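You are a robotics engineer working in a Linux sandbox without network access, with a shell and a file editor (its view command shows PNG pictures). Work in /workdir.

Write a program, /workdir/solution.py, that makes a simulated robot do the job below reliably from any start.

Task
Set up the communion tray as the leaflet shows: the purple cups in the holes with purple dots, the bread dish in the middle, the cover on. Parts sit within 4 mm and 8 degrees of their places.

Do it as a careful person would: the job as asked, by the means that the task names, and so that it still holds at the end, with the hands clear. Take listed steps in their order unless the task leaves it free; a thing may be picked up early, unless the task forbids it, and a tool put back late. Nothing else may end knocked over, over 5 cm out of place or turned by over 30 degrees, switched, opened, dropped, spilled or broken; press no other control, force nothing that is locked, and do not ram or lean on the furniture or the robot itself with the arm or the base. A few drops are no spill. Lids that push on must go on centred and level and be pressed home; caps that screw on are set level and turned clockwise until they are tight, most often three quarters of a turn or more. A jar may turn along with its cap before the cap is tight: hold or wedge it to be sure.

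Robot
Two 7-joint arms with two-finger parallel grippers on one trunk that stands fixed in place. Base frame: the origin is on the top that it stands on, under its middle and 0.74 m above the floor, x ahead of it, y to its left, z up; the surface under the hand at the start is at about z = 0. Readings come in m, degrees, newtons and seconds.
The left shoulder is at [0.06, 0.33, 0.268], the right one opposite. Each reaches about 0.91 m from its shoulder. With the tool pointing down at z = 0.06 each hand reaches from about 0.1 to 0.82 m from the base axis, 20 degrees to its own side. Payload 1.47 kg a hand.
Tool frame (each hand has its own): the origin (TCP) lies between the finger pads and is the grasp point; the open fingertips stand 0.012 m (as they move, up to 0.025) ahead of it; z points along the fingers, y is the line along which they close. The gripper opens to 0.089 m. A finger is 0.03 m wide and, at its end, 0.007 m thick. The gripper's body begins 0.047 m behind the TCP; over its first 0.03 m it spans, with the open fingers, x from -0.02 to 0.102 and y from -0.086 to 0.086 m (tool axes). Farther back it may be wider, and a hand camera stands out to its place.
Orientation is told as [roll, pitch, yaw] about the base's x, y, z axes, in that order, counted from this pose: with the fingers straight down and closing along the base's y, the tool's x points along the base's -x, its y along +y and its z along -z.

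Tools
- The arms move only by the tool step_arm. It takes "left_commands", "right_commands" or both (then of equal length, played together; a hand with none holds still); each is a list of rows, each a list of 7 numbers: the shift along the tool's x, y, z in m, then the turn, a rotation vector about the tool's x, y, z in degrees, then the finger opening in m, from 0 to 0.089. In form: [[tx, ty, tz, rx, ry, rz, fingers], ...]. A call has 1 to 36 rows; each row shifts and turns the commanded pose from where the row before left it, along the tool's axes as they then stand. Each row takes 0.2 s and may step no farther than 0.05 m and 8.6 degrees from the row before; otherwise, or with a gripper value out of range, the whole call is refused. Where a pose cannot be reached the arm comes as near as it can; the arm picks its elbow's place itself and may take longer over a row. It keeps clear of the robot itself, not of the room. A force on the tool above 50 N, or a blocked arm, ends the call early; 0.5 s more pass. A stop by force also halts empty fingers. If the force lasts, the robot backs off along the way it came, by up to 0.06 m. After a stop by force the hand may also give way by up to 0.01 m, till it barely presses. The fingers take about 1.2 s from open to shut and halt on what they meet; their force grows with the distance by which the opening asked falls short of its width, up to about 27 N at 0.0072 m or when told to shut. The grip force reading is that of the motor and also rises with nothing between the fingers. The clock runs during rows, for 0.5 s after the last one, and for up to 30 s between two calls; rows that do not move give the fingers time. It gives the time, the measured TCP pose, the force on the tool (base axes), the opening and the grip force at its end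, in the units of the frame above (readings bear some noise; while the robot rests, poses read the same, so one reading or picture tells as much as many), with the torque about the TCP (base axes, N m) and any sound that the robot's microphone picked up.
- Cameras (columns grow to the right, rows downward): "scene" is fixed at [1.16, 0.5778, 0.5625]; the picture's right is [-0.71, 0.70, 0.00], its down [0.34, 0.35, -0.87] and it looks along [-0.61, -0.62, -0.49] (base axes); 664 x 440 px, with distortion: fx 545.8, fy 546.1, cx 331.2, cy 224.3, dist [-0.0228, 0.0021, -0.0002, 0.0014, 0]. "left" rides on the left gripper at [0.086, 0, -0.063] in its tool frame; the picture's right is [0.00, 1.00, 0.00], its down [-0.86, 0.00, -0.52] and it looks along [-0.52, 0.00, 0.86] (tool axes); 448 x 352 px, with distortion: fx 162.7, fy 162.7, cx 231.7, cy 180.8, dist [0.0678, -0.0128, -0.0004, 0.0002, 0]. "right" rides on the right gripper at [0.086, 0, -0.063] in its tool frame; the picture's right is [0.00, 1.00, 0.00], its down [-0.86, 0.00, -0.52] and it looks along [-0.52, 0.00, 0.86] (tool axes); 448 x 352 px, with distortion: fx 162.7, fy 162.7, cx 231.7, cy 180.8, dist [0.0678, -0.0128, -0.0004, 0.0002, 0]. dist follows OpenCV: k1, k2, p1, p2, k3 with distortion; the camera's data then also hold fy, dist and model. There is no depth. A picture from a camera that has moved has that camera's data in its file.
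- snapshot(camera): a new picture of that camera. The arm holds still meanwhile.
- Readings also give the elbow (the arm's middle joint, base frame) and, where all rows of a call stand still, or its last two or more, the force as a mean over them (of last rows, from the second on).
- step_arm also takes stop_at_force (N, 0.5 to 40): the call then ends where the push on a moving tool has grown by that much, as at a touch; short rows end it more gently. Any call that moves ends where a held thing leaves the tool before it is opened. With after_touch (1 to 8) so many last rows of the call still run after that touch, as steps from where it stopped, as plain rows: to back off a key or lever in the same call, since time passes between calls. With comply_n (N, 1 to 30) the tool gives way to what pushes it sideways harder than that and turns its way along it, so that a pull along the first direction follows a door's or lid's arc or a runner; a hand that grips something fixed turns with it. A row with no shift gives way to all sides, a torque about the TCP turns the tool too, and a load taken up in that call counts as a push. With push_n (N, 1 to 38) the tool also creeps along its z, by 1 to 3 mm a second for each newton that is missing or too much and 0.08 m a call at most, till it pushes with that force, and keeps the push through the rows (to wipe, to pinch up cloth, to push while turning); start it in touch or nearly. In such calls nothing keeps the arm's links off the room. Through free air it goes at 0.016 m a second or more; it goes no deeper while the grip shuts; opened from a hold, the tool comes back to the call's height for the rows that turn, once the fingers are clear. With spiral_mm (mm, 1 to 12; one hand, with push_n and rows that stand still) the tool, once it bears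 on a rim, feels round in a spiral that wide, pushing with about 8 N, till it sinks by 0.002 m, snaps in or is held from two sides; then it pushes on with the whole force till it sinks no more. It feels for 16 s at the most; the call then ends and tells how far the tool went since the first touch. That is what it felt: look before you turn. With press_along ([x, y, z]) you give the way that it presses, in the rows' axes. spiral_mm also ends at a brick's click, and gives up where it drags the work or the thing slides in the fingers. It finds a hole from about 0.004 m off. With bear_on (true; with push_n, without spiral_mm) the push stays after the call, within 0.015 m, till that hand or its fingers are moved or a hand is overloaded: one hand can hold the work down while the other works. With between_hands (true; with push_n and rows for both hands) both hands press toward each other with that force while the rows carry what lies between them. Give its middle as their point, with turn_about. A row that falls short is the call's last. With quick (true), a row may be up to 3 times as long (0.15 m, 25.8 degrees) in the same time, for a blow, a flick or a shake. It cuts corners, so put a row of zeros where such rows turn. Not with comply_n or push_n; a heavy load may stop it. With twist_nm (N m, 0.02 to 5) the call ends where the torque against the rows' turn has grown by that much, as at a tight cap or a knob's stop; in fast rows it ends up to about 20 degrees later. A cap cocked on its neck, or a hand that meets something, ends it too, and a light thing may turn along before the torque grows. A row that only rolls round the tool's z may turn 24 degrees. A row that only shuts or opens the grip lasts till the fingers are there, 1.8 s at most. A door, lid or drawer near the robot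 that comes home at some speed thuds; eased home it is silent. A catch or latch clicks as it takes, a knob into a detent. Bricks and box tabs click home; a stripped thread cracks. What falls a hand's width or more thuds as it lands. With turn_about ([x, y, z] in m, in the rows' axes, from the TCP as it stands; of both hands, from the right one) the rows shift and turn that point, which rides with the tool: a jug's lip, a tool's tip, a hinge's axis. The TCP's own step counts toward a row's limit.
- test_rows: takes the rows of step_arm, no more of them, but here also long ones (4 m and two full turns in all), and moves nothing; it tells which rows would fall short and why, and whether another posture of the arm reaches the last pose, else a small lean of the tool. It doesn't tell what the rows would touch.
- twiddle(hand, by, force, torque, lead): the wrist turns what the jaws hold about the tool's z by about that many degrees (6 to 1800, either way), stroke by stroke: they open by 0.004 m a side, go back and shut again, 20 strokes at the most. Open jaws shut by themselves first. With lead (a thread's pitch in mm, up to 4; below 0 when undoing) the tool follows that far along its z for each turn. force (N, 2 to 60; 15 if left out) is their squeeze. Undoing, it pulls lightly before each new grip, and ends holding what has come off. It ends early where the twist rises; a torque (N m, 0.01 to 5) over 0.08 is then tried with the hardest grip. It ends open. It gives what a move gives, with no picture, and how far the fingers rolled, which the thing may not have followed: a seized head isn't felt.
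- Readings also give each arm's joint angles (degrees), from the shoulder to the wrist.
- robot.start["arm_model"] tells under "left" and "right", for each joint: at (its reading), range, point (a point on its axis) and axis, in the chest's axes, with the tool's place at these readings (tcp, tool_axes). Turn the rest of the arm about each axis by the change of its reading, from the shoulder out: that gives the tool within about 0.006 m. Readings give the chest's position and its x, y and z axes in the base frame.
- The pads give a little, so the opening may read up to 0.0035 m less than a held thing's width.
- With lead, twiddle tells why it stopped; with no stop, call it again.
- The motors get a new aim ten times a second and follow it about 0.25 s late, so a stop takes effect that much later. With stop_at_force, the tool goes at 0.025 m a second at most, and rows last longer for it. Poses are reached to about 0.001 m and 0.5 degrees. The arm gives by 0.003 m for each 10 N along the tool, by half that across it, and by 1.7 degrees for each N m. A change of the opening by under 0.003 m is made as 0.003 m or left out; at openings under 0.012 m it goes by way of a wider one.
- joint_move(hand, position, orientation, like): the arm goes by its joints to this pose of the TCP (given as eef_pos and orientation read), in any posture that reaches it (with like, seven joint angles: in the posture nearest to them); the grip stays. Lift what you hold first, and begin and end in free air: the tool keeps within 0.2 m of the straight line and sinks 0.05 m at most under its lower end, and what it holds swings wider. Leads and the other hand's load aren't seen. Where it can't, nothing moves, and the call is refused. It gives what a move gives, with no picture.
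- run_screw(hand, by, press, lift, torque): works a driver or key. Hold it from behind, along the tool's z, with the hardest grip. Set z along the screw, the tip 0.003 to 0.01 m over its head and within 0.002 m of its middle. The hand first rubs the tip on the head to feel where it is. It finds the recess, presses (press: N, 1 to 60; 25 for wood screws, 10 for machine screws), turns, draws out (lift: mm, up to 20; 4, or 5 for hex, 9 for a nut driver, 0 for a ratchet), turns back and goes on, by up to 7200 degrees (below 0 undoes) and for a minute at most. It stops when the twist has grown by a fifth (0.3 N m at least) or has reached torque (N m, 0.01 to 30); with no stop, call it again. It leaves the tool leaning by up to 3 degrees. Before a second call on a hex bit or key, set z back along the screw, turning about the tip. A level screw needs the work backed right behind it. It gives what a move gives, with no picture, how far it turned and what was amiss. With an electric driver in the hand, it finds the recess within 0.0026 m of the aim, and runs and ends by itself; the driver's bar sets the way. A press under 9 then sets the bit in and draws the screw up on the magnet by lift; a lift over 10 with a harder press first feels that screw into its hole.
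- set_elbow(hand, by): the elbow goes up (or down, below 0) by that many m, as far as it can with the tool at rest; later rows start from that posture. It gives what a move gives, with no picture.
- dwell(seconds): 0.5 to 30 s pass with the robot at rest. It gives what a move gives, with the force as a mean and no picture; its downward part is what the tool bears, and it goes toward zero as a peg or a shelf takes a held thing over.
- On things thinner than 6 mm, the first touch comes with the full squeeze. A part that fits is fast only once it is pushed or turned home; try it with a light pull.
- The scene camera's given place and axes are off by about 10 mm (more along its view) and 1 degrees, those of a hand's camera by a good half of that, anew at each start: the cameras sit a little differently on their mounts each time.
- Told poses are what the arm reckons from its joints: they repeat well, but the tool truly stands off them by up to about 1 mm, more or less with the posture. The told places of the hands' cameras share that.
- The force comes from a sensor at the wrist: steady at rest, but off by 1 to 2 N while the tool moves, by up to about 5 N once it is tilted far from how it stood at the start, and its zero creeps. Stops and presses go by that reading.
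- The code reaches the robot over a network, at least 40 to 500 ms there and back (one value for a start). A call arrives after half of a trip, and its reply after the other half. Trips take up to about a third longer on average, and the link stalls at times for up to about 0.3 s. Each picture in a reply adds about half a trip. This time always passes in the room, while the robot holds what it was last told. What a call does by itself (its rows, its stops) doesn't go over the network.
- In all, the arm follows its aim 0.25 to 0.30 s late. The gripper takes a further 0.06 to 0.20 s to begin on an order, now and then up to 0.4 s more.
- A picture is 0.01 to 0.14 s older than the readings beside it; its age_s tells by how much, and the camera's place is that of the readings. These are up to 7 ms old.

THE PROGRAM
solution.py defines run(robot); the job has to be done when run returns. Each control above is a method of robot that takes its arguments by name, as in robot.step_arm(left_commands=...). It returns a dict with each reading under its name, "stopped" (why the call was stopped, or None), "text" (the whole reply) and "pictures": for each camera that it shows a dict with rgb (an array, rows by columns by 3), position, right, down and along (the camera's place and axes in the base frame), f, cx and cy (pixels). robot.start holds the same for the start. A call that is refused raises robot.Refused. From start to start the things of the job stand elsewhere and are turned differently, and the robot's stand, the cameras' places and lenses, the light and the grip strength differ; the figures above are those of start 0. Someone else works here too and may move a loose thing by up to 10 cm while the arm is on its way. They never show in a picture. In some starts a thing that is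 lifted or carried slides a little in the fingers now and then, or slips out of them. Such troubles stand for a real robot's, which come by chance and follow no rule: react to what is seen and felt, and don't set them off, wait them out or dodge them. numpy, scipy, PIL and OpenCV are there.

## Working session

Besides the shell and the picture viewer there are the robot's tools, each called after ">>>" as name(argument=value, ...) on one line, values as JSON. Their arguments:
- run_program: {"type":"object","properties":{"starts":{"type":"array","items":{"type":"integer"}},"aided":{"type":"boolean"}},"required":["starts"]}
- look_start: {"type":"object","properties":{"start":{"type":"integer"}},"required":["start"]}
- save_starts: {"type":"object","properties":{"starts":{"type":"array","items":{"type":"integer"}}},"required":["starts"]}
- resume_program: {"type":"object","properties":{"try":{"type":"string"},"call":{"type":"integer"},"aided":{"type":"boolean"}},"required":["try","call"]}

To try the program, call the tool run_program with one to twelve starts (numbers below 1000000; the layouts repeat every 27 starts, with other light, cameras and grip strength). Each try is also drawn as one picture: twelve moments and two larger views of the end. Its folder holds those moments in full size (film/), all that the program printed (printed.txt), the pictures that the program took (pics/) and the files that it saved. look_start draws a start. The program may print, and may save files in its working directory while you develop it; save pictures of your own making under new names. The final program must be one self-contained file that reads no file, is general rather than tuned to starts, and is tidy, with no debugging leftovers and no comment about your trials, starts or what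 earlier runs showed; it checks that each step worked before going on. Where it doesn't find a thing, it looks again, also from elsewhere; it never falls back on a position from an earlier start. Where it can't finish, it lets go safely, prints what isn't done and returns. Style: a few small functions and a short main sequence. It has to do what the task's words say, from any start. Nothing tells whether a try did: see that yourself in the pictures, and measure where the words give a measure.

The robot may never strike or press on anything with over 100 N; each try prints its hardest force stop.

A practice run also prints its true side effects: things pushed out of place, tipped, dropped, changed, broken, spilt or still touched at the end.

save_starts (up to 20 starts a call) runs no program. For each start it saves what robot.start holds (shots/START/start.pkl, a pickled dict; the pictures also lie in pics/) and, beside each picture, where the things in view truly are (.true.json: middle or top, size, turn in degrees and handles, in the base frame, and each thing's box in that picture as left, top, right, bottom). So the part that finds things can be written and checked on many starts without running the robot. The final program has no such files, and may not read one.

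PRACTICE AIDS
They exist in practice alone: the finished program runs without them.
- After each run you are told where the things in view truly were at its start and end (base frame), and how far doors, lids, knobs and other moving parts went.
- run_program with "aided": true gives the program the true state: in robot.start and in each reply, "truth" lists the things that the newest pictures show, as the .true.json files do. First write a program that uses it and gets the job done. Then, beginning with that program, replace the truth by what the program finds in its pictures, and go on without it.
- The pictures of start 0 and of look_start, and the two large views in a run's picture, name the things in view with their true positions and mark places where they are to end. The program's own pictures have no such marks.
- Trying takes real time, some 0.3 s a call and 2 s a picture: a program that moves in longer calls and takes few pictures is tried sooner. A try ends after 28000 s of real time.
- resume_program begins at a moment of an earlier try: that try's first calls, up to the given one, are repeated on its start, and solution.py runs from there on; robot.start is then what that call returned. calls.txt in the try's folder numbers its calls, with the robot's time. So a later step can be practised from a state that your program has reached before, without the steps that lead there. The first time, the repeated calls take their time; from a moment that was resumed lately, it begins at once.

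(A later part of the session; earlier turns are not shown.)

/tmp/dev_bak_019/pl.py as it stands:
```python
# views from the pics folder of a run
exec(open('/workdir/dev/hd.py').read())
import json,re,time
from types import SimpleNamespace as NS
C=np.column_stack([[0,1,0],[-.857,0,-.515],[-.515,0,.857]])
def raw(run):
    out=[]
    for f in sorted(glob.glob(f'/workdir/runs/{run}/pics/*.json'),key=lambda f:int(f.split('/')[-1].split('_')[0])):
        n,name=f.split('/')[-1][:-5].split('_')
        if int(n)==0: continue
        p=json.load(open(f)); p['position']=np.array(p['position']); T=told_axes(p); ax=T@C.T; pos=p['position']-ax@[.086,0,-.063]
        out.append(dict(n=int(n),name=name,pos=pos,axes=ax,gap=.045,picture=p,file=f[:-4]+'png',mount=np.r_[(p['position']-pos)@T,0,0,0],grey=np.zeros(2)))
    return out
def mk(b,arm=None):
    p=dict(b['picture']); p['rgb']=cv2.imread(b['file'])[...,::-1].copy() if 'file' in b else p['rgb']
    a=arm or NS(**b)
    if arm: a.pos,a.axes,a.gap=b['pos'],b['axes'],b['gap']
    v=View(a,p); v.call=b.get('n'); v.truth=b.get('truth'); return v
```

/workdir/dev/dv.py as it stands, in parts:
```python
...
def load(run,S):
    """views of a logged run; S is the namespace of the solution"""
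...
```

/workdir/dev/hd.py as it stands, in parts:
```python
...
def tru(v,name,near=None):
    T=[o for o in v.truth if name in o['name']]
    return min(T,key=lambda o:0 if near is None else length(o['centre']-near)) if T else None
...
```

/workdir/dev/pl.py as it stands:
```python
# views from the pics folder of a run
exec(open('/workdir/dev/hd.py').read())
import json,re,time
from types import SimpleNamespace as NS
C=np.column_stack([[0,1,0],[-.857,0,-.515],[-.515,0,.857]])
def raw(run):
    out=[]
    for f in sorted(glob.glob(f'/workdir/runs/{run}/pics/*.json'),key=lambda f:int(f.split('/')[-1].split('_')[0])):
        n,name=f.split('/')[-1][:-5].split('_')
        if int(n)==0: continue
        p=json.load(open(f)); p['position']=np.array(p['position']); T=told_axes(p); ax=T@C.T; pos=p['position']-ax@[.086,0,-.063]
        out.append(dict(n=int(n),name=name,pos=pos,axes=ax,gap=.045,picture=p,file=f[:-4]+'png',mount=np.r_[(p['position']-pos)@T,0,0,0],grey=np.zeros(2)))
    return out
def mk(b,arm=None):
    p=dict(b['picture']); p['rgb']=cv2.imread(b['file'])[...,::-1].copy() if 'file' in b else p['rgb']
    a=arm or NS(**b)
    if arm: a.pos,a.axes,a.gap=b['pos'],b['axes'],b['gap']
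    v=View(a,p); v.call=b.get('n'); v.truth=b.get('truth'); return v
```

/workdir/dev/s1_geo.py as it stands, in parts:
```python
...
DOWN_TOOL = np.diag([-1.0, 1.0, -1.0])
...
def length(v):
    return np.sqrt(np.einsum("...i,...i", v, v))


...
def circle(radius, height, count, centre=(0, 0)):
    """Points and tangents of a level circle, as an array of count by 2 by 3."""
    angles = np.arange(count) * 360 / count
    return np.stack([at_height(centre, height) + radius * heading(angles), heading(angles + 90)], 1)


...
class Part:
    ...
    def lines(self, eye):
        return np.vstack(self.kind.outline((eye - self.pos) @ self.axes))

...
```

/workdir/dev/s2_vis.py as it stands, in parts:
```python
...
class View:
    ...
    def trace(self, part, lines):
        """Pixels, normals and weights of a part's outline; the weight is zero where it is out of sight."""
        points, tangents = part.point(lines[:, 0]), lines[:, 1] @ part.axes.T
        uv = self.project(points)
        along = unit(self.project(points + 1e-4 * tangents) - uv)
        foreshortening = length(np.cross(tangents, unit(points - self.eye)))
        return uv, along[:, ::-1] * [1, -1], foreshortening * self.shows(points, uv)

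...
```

View /workdir/runs/020_start0/film.png

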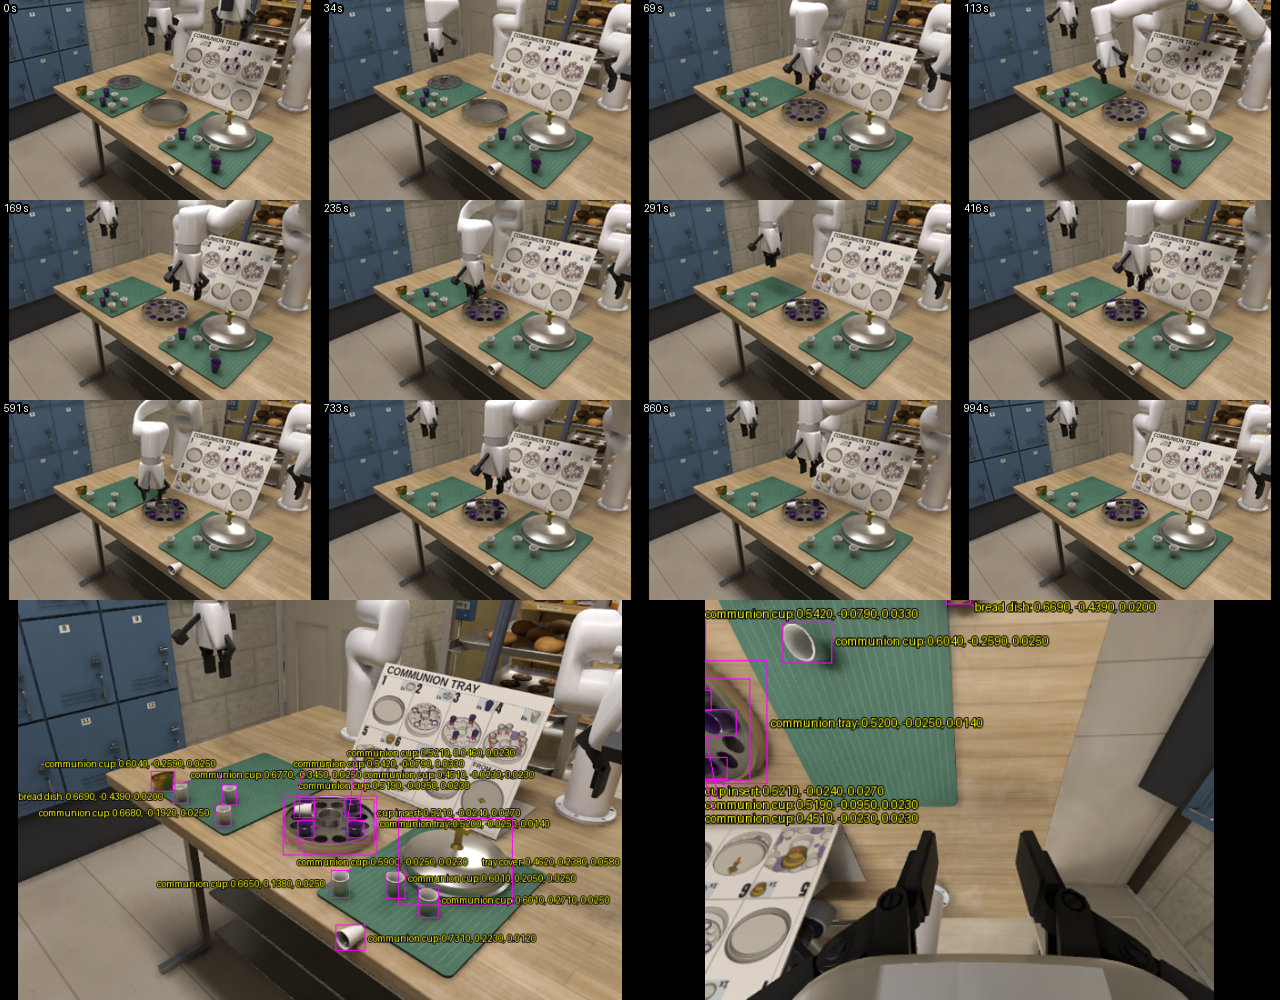

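```bash
cd /workdir/runs; for s in 2 13 9; do echo == $s; awk '/INJECTED cover/{f=1} f' 020_start$s/log.txt | grep -v "^           " | grep -v "FALSE" | cut -c1-200 | head -42; done; for s in 2 9 13; do grep -h "INJECTED\|strays\|MISSED" 020_start$s/log.txt | cut -c1-250; done
```

```text
== 2
1386.2 #1305 INJECTED cover 0.177
1386.2 #1305 MISHAP dropped
1386.2 #1305 recover []
1388.4 #1308   find.polished [] -> [0.389 <gold cover [0.4712 0.134  0.0523] t3 b20 d[ -5.9  -5.2 -18.7] t11 y18.0>]
1388.4 #1308   find.polished [] -> [0.303 <gold cover [0.4738 0.122  0.0683] t4 b98 d[ -3.4 -16.8  -2.7] t11 y18.0>]
1391.7 #1311   find.polished [] -> [0.399 <gold cover [0.4715 0.1345 0.0524] t2 b16 d[ -5.6  -4.6 -18.6] t11 y18.0>]
1391.7 #1311   find.polished [] -> [0.343 <gold cover [0.4754 0.1254 0.0664] t8 b17 d[ -1.7 -12.9  -4.7] t11 y18.0>]
1394.7 #1314   find.polished [] -> [0.377 <gold cover [0.4793 0.1368 0.083 ] t5 b1 d[ 2.4 -1.8 12. ] t11 y18.0>]
1394.7 #1314   find.polished [] -> [0.325 <gold cover [0.4707 0.1284 0.0548] t3 b-2 d[ -6.6 -10.7 -16.2] t11 y18.0>]
1394.7 #1314   find.polished [] -> [0.309 <gold cover [0.4632 0.1187 0.0551] t3 b140 d[-14.  -20.3 -15.9] t11 y18.0>]
1398.0 #1317   find.polished [] -> [0.387 <gold cover [0.4749 0.1342 0.0583] t2 b159 d[ -2.   -4.6 -12.7] t11 y18.0>]
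1406.5 #1323   find.polished [] -> [0.340 <gold cover [0.4691 0.1392 0.0531] t4 b39 d[ -8.1   0.5 -17.9] t11 y18.0>]
1430.5 #1340   joint_move [41.1, 35.3, -1.9, 72.4, 1.4, 72.2, 39.0]
1438.8 #1346   find.polished [] -> [0.407 <gold cover [0.4785 0.1223 0.0721] t2 b-7 d[  1.4 -16.7   1.1] t11 y18.0>]
1443.6 #1348   joint_move [40.8, 35.7, -1.4, 71.9, 1.1, 72.5, 39.4]
1443.6 #1350   find.polished [] -> [0.265 <gold cover [0.4705 0.139  0.0545] t4 b121 d[ -6.6   0.3 -16.5] t11 y18.0>]
1447.1 #1353   find.polished [] -> [0.338 <gold cover [0.4733 0.1394 0.0698] t5 b58 d[-3.9  0.7 -1.2] t11 y18.0>]
1473.2 #1377 MISHAP the cover is not to be seen
1473.2 #1377 recover []
1479.1 #1381   find.polished [] -> [0.446 <gold cover [0.4709 0.1313 0.0506] t1 b16 d[ -6.2  -7.7 -20.4] t11 y18.0>]
1479.1 #1381   find.polished [] -> [0.352 <gold cover [0.4887 0.1376 0.0833] t7 b104 d[11.9 -0.9 12.2] t11 y18.0>]
1479.1 #1381   find.polished [] -> [0.331 <gold cover [0.4721 0.1209 0.0656] t2 b98 d[ -5.1 -18.   -5.4] t11 y18.0>]
1481.6 #1384   find.polished [] -> [0.394 <gold cover [0.4727 0.136  0.0531] t3 b15 d[ -4.4  -3.2 -17.9] t11 y18.0>]
1481.6 #1384   find.polished [] -> [0.344 <gold cover [0.4742 0.1257 0.067 ] t7 b17 d[ -2.9 -12.7  -4. ] t11 y18.0>]
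1484.4 #1387   find.polished [] -> [0.314 <gold cover [0.4705 0.1291 0.0544] t4 b-0 d[ -6.8  -9.8 -16.6] t11 y18.0>]
1484.4 #1387   find.polished [] -> [0.299 <gold cover [0.4633 0.1188 0.0552] t3 b159 d[-13.9 -20.3 -15.8] t11 y18.0>]
1487.8 #1390   find.polished [] -> [0.389 <gold cover [0.4761 0.1344 0.0575] t3 b120 d[ -0.7  -4.4 -13.5] t11 y18.0>]
1487.8 #1390   find.polished [] -> [0.358 <gold cover [0.4769 0.122  0.0703] t2 b1 d[ -0.2 -17.1  -0.7] t11 y18.0>]
1497.7 #1396   find.polished [] -> [0.358 <gold cover [0.4614 0.1417 0.0537] t7 b18 d[-16.1   3.2 -17.3] t11 y18.0>]
1497.7 #1396   find.polished [] -> [0.335 <gold cover [0.47   0.1409 0.0524] t4 b40 d[ -7.1   2.3 -18.7] t11 y18.0>]
1517.9 #1411   find.polished [] -> [0.425 <gold cover [0.4703 0.1467 0.0535] t4 b49 d[ -6.5   8.  -17.5] t11 y18.0>]
1530.9 #1418   find.polished [] -> [0.562 <gold cover [0.4772 0.1378 0.0676] t4 b18 d[ 0.3 -0.8 -3.4] t11 y18.0>]
1530.9 #1418   find.polished [] -> [0.404 <gold cover [0.4771 0.1278 0.0671] t2 b143 d[  0.1 -11.1  -3.9] t11 y18.0>]
1534.6 #1424   inspect.polished [] -> [0.301 <gold cover [0.4817 0.1326 0.0725] t7 b38 d[ 4.8 -5.8  1.5] t11 y18.0>]
1534.6 #1424 MISHAP the cover is not where it was
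1534.6 #1424 recover []
1538.4 #1428   find.polished [] -> [0.416 <gold cover [0.4716 0.15   0.0505] t1 b3 d[ -5.5  11.  -20.5] t11 y18.0>]
1538.4 #1428   find.polished [] -> [0.391 <gold cover [0.4787 0.1294 0.0694] t5 b8 d[ 1.7 -9.2 -1.7] t11 y18.0>]
1538.4 #1428   find.polished [] -> [0.233 <gold cover [0.4708 0.155  0.0547] t1 b27 d[ -6.3  15.9 -16.3] t11 y18.0>]
1541.1 #1431   find.polished [] -> [0.645 <gold cover [0.477  0.1383 0.0644] t5 b18 d[ 0.1 -0.3 -6.6] t11 y18.0>]
1541.1 #1431   find.polished [] -> [0.389 <gold cover [0.4775 0.1224 0.0711] t2 b-5 d[  0.4 -16.6   0.1] t11 y18.0>]
1545.5 #1437   inspect.polished [] -> [0.500 <gold cover [0.4749 0.1399 0.0677] t8 b22 d[-2.1  1.6 -3.4] t11 y18.0>]
== 13
1186.1 #1093 INJECTED cover 0.144
1186.1 #1093 MISHAP dropped
1186.1 #1093 recover []
1188.5 #1096   find.polished [] -> [0.434 <gold cover [0.4546 0.1209 0.0516] t5 b81 d[ -8.2  -3.7 -19.4] t11 y-46.0>]
1191.2 #1099   find.polished [] -> [0.396 <gold cover [0.4577 0.1101 0.0738] t3 b134 d[ -5.2 -14.7   2.8] t11 y-46.0>]
1191.2 #1099   find.polished [] -> [0.367 <gold cover [0.4524 0.1312 0.0696] t3 b134 d[-10.4   6.1  -1.4] t11 y-46.0>]
1195.0 #1102   find.polished [] -> [0.322 <gold cover [0.4545 0.1142 0.0532] t2 b80 d[ -8.6 -11.  -17.8] t11 y-46.0>]
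1204.5 #1108   find.polished [] -> [0.382 <gold cover [0.4582 0.1162 0.071 ] t3 b153 d[-4.7 -8.6  0. ] t11 y-46.0>]
1217.7 #1117   find.polished [] -> [0.362 <gold cover [0.447  0.1267 0.0522] t4 b21 d[-15.9   2.  -18.8] t11 y-46.0>]
1217.7 #1117   find.polished [] -> [0.362 <gold cover [0.4537 0.1218 0.054 ] t4 b99 d[ -9.6  -3.  -17.1] t11 y-46.0>]
1228.5 #1122   joint_move [22.3, 38.5, 0.4, 67.3, -0.2, 74.3, 22.7]
1246.3 #1133   joint_move [47.5, 17.1, 0.7, 99.9, -0.3, 63.4, 48.3]
1246.3 #1135   find.polished [] -> [0.346 <gold cover [0.4544 0.1129 0.0689] t1 b-14 d[ -8.5 -12.   -2.1] t11 y-46.0>]
1246.3 #1135   find.polished [] -> [0.291 <gold cover [0.4464 0.1167 0.0536] t2 b-9 d[-16.4  -8.3 -17.4] t11 y-46.0>]
1250.1 #1138   find.polished [] -> [0.375 <gold cover [0.4528 0.1238 0.0536] t5 b141 d[-10.3  -0.8 -17.5] t11 y-46.0>]
1285.2 #1165 MISHAP the cover is not to be seen
1285.2 #1165 recover []
1291.7 #1169   find.polished [] -> [0.404 <gold cover [0.4542 0.1191 0.051 ] t4 b95 d[ -8.8  -5.6 -20.1] t11 y-46.0>]
1294.3 #1172   find.polished [] -> [0.370 <gold cover [0.457  0.1106 0.0734] t4 b-6 d[ -5.9 -14.1   2.4] t11 y-46.0>]
1294.3 #1172   find.polished [] -> [0.380 <gold cover [0.4526 0.1317 0.0698] t3 b129 d[-10.1   6.5  -1.2] t11 y-46.0>]
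1298.3 #1175   find.polished [] -> [0.395 <gold cover [0.4647 0.1242 0.0827] t7 b121 d[ 2.1 -0.4 11.7] t11 y-46.0>]
1298.3 #1175   find.polished [] -> [0.315 <gold cover [0.4553 0.1141 0.0543] t2 b160 d[ -7.6 -11.  -16.7] t11 y-46.0>]
1307.8 #1181   find.polished [] -> [0.422 <gold cover [0.4594 0.1174 0.0715] t4 b139 d[-3.5 -7.3  0.5] t11 y-46.0>]
1321.0 #1190   find.polished [] -> [0.367 <gold cover [0.4462 0.1263 0.0519] t2 b21 d[-16.8   1.5 -19.1] t11 y-46.0>]
1321.0 #1190   find.polished [] -> [0.357 <gold cover [0.4534 0.1226 0.0536] t4 b59 d[ -9.9  -2.2 -17.4] t11 y-46.0>]
1346.4 #1206   find.polished [] -> [0.347 <gold cover [0.4549 0.1135 0.0686] t2 b-18 d[ -8.  -11.4  -2.4] t11 y-46.0>]
1346.4 #1206   find.polished [] -> [0.421 <gold cover [0.4562 0.1227 0.0682] t4 b140 d[-6.6 -1.9 -2.8] t11 y-46.0>]
1349.6 #1209   find.polished [] -> [0.384 <gold cover [0.4526 0.1239 0.0537] t5 b143 d[-10.6  -0.6 -17.3] t11 y-46.0>]
1382.8 #1236 MISHAP the cover is not to be seen
1382.8 #1236 recover []
1388.4 #1240   find.polished [] -> [0.393 <gold cover [0.4531 0.1198 0.0515] t2 b102 d[-10.   -5.  -19.5] t11 y-46.0>]
1390.8 #1243   find.polished [] -> [0.377 <gold cover [0.457  0.1095 0.0722] t2 b133 d[ -5.9 -15.4   1.2] t11 y-46.0>]
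1390.8 #1243   find.polished [] -> [0.489 <gold cover [0.4595 0.119  0.053 ] t2 b129 d[ -3.5  -6.2 -18. ] t11 y-46.0>]
1390.8 #1243   find.polished [] -> [0.467 <gold cover [0.4561 0.1194 0.0516] t2 b130 d[ -6.8  -5.7 -19.4] t11 y-46.0>]
1394.6 #1246   find.polished [] -> [0.312 <gold cover [0.4546 0.1145 0.0539] t2 b-0 d[ -8.5 -10.7 -17.1] t11 y-46.0>]
1403.7 #1252   find.polished [] -> [0.346 <gold cover [0.46   0.1155 0.0705] t3 b153 d[-2.8 -9.4 -0.5] t11 y-46.0>]
1403.7 #1252   find.polished [] -> [0.277 <gold cover [0.4501 0.1189 0.0575] t2 b125 d[-12.7  -6.  -13.5] t11 y-46.0>]
1415.3 #1261   find.polished [] -> [0.372 <gold cover [0.4454 0.126  0.0517] t4 b58 d[-17.8   1.3 -19.3] t11 y-46.0>]
1415.3 #1261   find.polished [] -> [0.362 <gold cover [0.4533 0.1224 0.0529] t5 b39 d[-10.1  -2.3 -18.2] t11 y-46.0>]
1441.4 #1277   find.polished [] -> [0.345 <gold cover [0.4546 0.1111 0.0686] t1 b142 d[ -8.3 -13.9  -2.4] t11 y-46.0>]
1445.1 #1280   find.polished [] -> [0.404 <gold cover [0.4533 0.1243 0.0542] t5 b147 d[ -9.7  -0.2 -16.9] t11 y-46.0>]
1477.3 #1307 MISHAP the cover is not to be seen
== 9
1607.2 #1410 INJECTED cover 0.134
1607.2 #1410 MISHAP dropped
1607.2 #1410 recover []
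1610.3 #1413   find.polished [] -> [0.440 <gold cover [0.4453 0.0501 0.0549] t3 b95 d[ -0.9  -8.7 -15.1] t10 y93.0>]
1613.0 #1416   find.polished [] -> [0.596 <gold cover [0.44   0.0552 0.0816] t2 b134 d[-6.1 -3.9 11.6] t10 y93.0>]
1613.0 #1416   find.polished [] -> [0.510 <gold cover [0.4433 0.0472 0.0528] t3 b73 d[ -2.9 -11.7 -17.2] t10 y93.0>]
1619.7 #1422   inspect.polished [] -> [0.299 <gold cover [0.447  0.0469 0.0791] t4 b-87 d[  0.9 -12.4   9. ] t10 y93.0>]
1619.7 #1422 MISHAP the cover is not where it was
1619.7 #1422 recover []
1623.8 #1426   find.polished [] -> [0.507 <gold cover [0.4434 0.0473 0.0681] t3 b94 d[ -2.5 -11.9  -1.9] t10 y93.0>]
1626.5 #1429   find.polished [] -> [0.454 <gold cover [0.4499 0.053  0.0697] t5 b118 d[ 3.9 -5.6 -0.4] t10 y93.0>]
1626.5 #1429   find.polished [] -> [0.577 <gold cover [0.4431 0.0635 0.0709] t3 b91 d[-2.8  4.7  0.9] t10 y93.0>]
1631.5 #1435   inspect.polished [] -> [0.613 <gold cover [0.4429 0.0619 0.0678] t5 b92 d[-3.1  3.3 -2.2] t10 y93.0>]
1631.5 #1435   set_on_tray.sits [] -> 
1631.5 #1435 pick [ left <gold cover [0.4429 0.0619 0.0678] t5 b92 d[-3.1  3.3 -2.2] t10 y93.0>]
1635.6 #1441   inspect.polished [] -> [0.601 <gold cover [0.4437 0.0601 0.0692] t7 b93 d[-2.3  1.7 -0.9] t10 y93.0>]
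1635.6 #1441   pick.best_grasp [left] -> [0.051 [0.4433 0.0657 0.1158] M]
1640.8 #1445   pick.fit [[v1437 v1440 v1444]] -> <gold cover [0.4437 0.0617 0.0694] t8 b93 d[-2.3  3.5 -0.7] t10 y93.0>
1640.8 #1445     support 0.4
1640.8 #1445     support 0.48
1644.9 #1447   feel False [ 0.1  0.3 -1. ] z 0.1149
1646.6 #1448   grip 0.0025 0.0096 21.2 [1.5, 1.2, 1.2]
1646.6 #1448 put_back [ left]
1652.2 #1452   feel True [0.1 0.1 6.4] z 0.098
1653.7 #1453   grip 0.0216 0.0216 0.0 [0.7, -0.3, -0.7]
1658.8 #1457   find.polished [] -> [0.586 <gold cover [0.4621 0.1825 0.0535] t1 b90 d[-0.8  0.5  0.5] t0 y90.0>]
1663.7 #1463   inspect.polished [] -> [0.730 <gold cover [0.4626 0.1821 0.0536] t1 b90 d[-0.3  0.1  0.6] t0 y90.0>]
1667.4 #1466   find.polished [] -> [0.830 < tray [ 0.4503 -0.0764  0.0138] t0 b0 d[ 1.3  1.6 -0.2] t0 y84.0>]
1676.1 #1475   holes 12 ['0.73p', '0.72w', '0.81w', '0.80p', '0.77w', '0.32w', '0.42p', '0.80w', '0.81w', '0.79p', '0.77w', '0.71w', '0.94g'] < insert [ 0.4496 -0.0775  0.0195] t0 b-2 d[0.6 1.5 0.5] t
1676.1 #1475 MISHAP a part has left its place
1676.1 #1475 recover []
1723.3 #1513   joint_move [22.0, 29.3, -0.3, 85.0, 0.2, 65.9, 21.5]
1747.7 #1536   find.polished [] -> [0.829 < tray [ 0.4493 -0.0763  0.0138] t0 b0 d[ 0.3  1.7 -0.2] t0 y84.0>]
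1756.5 #1545   holes 13 ['0.77p', '0.74w', '0.81w', '0.80p', '0.80w', '0.38w', '0.45p', '0.78w', '0.80w', '0.78p', '0.81w', '0.76w', '0.94g'] < insert [ 0.4498 -0.0772  0.0195] t0 b-2 d[0.8 1.8 0.5] t
1756.5 #1545 survey
1761.1 #1548   find.polished [] -> [0.692 <gold cover [0.4623 0.1821 0.0522] t1 b90 d[-0.6  0.1 -0.8] t0 y90.0>]
1761.1 #1548   find.polished [] -> [0.363 <gold cover [0.4609 0.1883 0.0681] t4 b103 d[-2.   6.1 15.1] t0 y90.0>]
1765.7 #1554   inspect.polished [] -> [0.730 <gold cover [0.4627 0.1822 0.0534] t1 b91 d[-0.3  0.2  0.4] t0 y90.0>]
1770.2 #1557   find.polished [] -> [0.808 < tray [ 0.4495 -0.0767  0.0138] t0 b0 d[ 0.5  1.3 -0.2] t0 y84.0>]
1779.6 #1566   holes 11 ['0.76p', '0.72w', '0.82w', '0.80p', '0.77w', '0.34w', '0.36p', '0.77w', '0.77w', '0.79p', '0.77w', '0.70w', '0.94g'] < insert [ 0.4498 -0.0772  0.0195] t0 b-2 d[0.8 1.8 0.5] t
1779.6 #1566 MISHAP a part has left its place
1779.6 #1566 recover []
 291.2 #294 INJECTED cup 0.045
 380.0 #379 INJECTED cup 0.121
 469.8 #464 INJECTED cup 0.081
 558.1 #550 INJECTED cup 0.161
1276.3 #1200 INJECTED bread dish 0.05
1386.2 #1305 INJECTED cover 0.177
1642.4 #1526 INJECTED cover 0.073
 339.9 #322 INJECTED cup 0.104
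 430.6 #406 INJECTED cup 0.113
 551.9 #517 INJECTED cup 0.131
 673.5 #630 INJECTED cup 0.155
 761.0 #716   strays 7.3 [[0.377 <purple cup [ 0.4537 -0.1439  0.0482] t36 b27 d[ 3.7  4.1 25.2] t0 y94.0>] [0.368 <purple cup [ 0.4514 -0.0038  0.0458] t20 b2 d[ 2.4  2.2 22.8] t0 y88.0>] [0.367 <purple cup [ 0.4527 -0.1475  0.0462] t20 b-2 d[ 2.7  
1329.2 #1159 INJECTED bread dish 0.006
1413.7 #1246   strays 8.8 [[0.835 <gold bread dish [ 0.4636 -0.1029  0.0527] t7 b0 d[ 0.6  1.1 -2.3] t8 y157.0>] [0.834 <gold bread dish [ 0.4636 -0.103   0.0527] t7 b0 d[ 0.6  1.  -2.3] t8 y157.0>] [0.834 <gold bread dish [ 0.4637 -0.103   0.0525] t
1413.7 #1246 MISSED communion cup [0.45, -0.148, 0.023] 0 from tray 0.072
1607.2 #1410 INJECTED cover 0.134
1871.8 #1655   strays 9.7 [[0.374 <white cup [ 0.4218 -0.0163  0.0489] t41 b-13 d[ 3.8 -0.3 25.9] t0 y-129.0>] [0.374 <purple cup [ 0.448  -0.1473  0.0483] t42 b14 d[-1.   1.7 25.3] t0 y94.0>] [0.373 <purple cup [ 0.5184 -0.0784  0.047 ] t18 b0 d[-2.
1871.8 #1655 MISSED communion cup [0.389, -0.042, 0.025] 19 from tray 0.07
 382.9 #363 INJECTED cup 0.058
 477.8 #450 INJECTED cup 0.146
 567.6 #535 INJECTED cup 0.043
 652.5 #623   strays 9.1 [[0.470 <purple cup [ 0.5358 -0.0073  0.0446] t17 b1 d[-1.2  1.7 21.6] t0 y67.0>] [0.423 <purple cup [ 0.4679 -0.0779  0.0448] t19 b-2 d[ 1.9  0.1 21.8] t0 y93.0>] [0.421 <white cup [ 0.4061 -0.042   0.0422] t177 b161 FALSE>]
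 679.1 #639 INJECTED cup 0.129
1186.1 #1093 INJECTED cover 0.144
```

View /workdir/runs/020_start13/film.png

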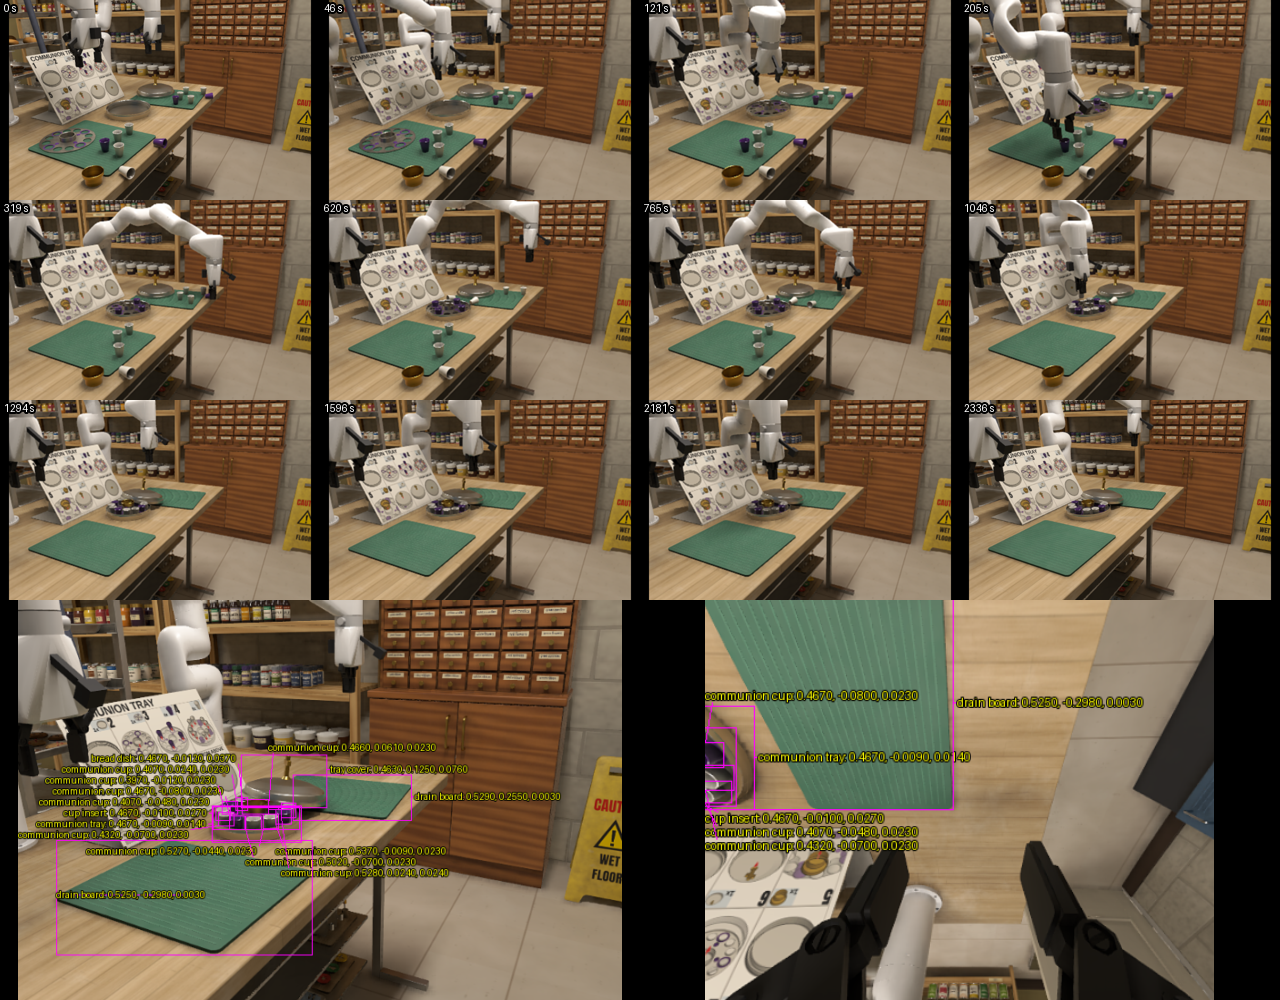

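```bash
cd /workdir/dev; cat dv.py; cat > pl2.py <<'E'
# views with truth from a light log and the pics folder
exec(open('/workdir/dev/pl.py').read())
def shots(run):
    L=pickle.load(open(f'/workdir/runs/{run}/log.pkl','rb')); R=raw(run); st=dict(L[0][2]); M={}; B={}; k=0
    for i,(name,a,out) in enumerate(L[1:],1):
        if name=='snapshot':
            b=R[k]; k+=1; h=a['camera']; assert b['name']==h
            pos=np.array(st[h+'_eef_pos']); ax=Rotation.from_euler('xyz',st[h+'_orientation'],degrees=True).as_matrix()@DOWN_TOOL
            assert length(pos-b['pos'])<.02,(i,pos,b['pos'])
            b.update(pos=pos,axes=ax,gap=st[h+'_finger_gap'],mount=M[h][0],grey=M[h][1],truth=out.get('truth'),n=i); B[i]=b
        elif name=='mount': M[a]=out
        else: st.update(out)
    return B
def overlay(v,parts,zoom=2):
    im=cv2.resize(v.picture['rgb'][...,::-1],None,fx=zoom,fy=zoom,interpolation=cv2.INTER_CUBIC).copy()
    for p,c in zip(parts,((0,0,255),(0,255,0),(255,0,0),(0,255,255))*9):
        uv,n,w=v.trace(p,p.lines(v.eye))
        for q in uv[w>0]: cv2.circle(im,tuple(np.round((q+.5)*zoom).astype(int).tolist()),1,c,-1)
    return im
def tile(ims,cols):
    ims=ims+[0*ims[0]]*(-len(ims)%cols); cv2.imwrite('/workdir/v/a.png',np.vstack([np.hstack(ims[i:i+cols]) for i in range(0,len(ims),cols)]))
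E
cat > u36.py <<'E'
exec(open('/workdir/dev/pl2.py').read())
B=shots('020_start13'); B2=shots('020_start2')
ks=[k for k in B if k>1093][:3]; k2=[k for k in B2 if k>1526][:3]
print(ks,k2,[tru(mk(B[k]),'cover') for k in ks[:1]],[tru(mk(B2[k]),'cover') for k in k2[:1]])
tile([cv2.resize(mk(b).picture['rgb'][...,::-1],None,fx=1.3,fy=1.3) for b in [B[k] for k in ks]+[B2[k] for k in k2]],3)
E
python3 u36.py
```

```text
import pickle,glob,sys,os
import numpy as np, cv2
from scipy.spatial.transform import Rotation
np.set_printoptions(precision=4,suppress=True,linewidth=200)
class FakeArm:
    def __init__(s,st,name): s.st,s.name=st,name; s.side=1 if name=='left' else -1
    pos=property(lambda s:np.array(s.st[s.name+'_eef_pos']))
    axes=property(lambda s:Rotation.from_euler('xyz',s.st[s.name+'_orientation'],degrees=True).as_matrix()@np.diag([-1.,1,-1]))
    gap=property(lambda s:s.st[s.name+'_finger_gap'])
def load(run,S):
    """views of a logged run; S is the namespace of the solution"""
    L=pickle.load(open(glob.glob(f'/workdir/runs/{run}/log.pkl')[0],'rb'))
    st=dict(L[0][2]); arms={h:FakeArm(st,h) for h in('left','right')}
    for h,a in arms.items():
        p=st['pictures'][h]; a.mount=np.r_[S['told_axes'](p).T@(p['position']-a.pos),0,0,0]
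    V=[]
    for i,(name,k,out) in enumerate(L[1:],1):
        if name=='snapshot':
            if k['camera']!='scene':
                v=S['View'](arms[k['camera']],out['pictures'][k['camera']]); v.truth=out.get('truth'); v.call=i; V.append(v)
        elif name=='mount':
            arms[k].mount,arms[k].grey=out
        elif name not in('test_rows','note'): st.update(out)
    return V,arms,L[0][2].get('truth')
def draw(view,parts,zoom=4,half=None,gain=1):
    im=cv2.resize(np.clip(view.picture['rgb'][...,::-1]*float(gain),0,255).astype(np.uint8),None,fx=zoom,fy=zoom,interpolation=cv2.INTER_CUBIC)
    for p in parts:
        uv,n,w=view.trace(p,p.lines(view.eye))
        for q,k in zip(uv,w):
            if abs(q).max()<3000: cv2.circle(im,tuple(np.round((q+.5)*zoom-.5).astype(int)),1,(0,0,255) if k>0 else (255,128,0),-1)
    if half:
        c=(view.project(parts[0].point(np.array([0,0,-.012])))+.5)*zoom
        im=cv2.getRectSubPix(im,(2*half*zoom,2*half*zoom),tuple(map(float,np.clip(c,0,[448*zoom-1,352*zoom-1]))))
    return im
def sheet(ims,cols,name='a'):
    ims=list(ims)
    while len(ims)%cols: ims.append(ims[0]*0)
    cv2.imwrite(f'/workdir/v/{name}.png',np.vstack([np.hstack(ims[k:k+cols]) for k in range(0,len(ims),cols)]))
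[1095, 1098, 1101] [1529, 1532, 1535] [{'name': 'tray cover', 'centre': [0.463, 0.125, 0.076], 'size': [0.205, 0.205, 0.104], 'yaw': -46.0, 'tilt': 11, 'foot_top_z': [-0.001, 0.153]}] [{'name': 'tray cover', 'centre': [0.497, 0.017, 0.076], 'size': [0.205, 0.205, 0.104], 'yaw': 85.0, 'tilt': 15, 'foot_top_z': [-0.01, 0.162]}]
```

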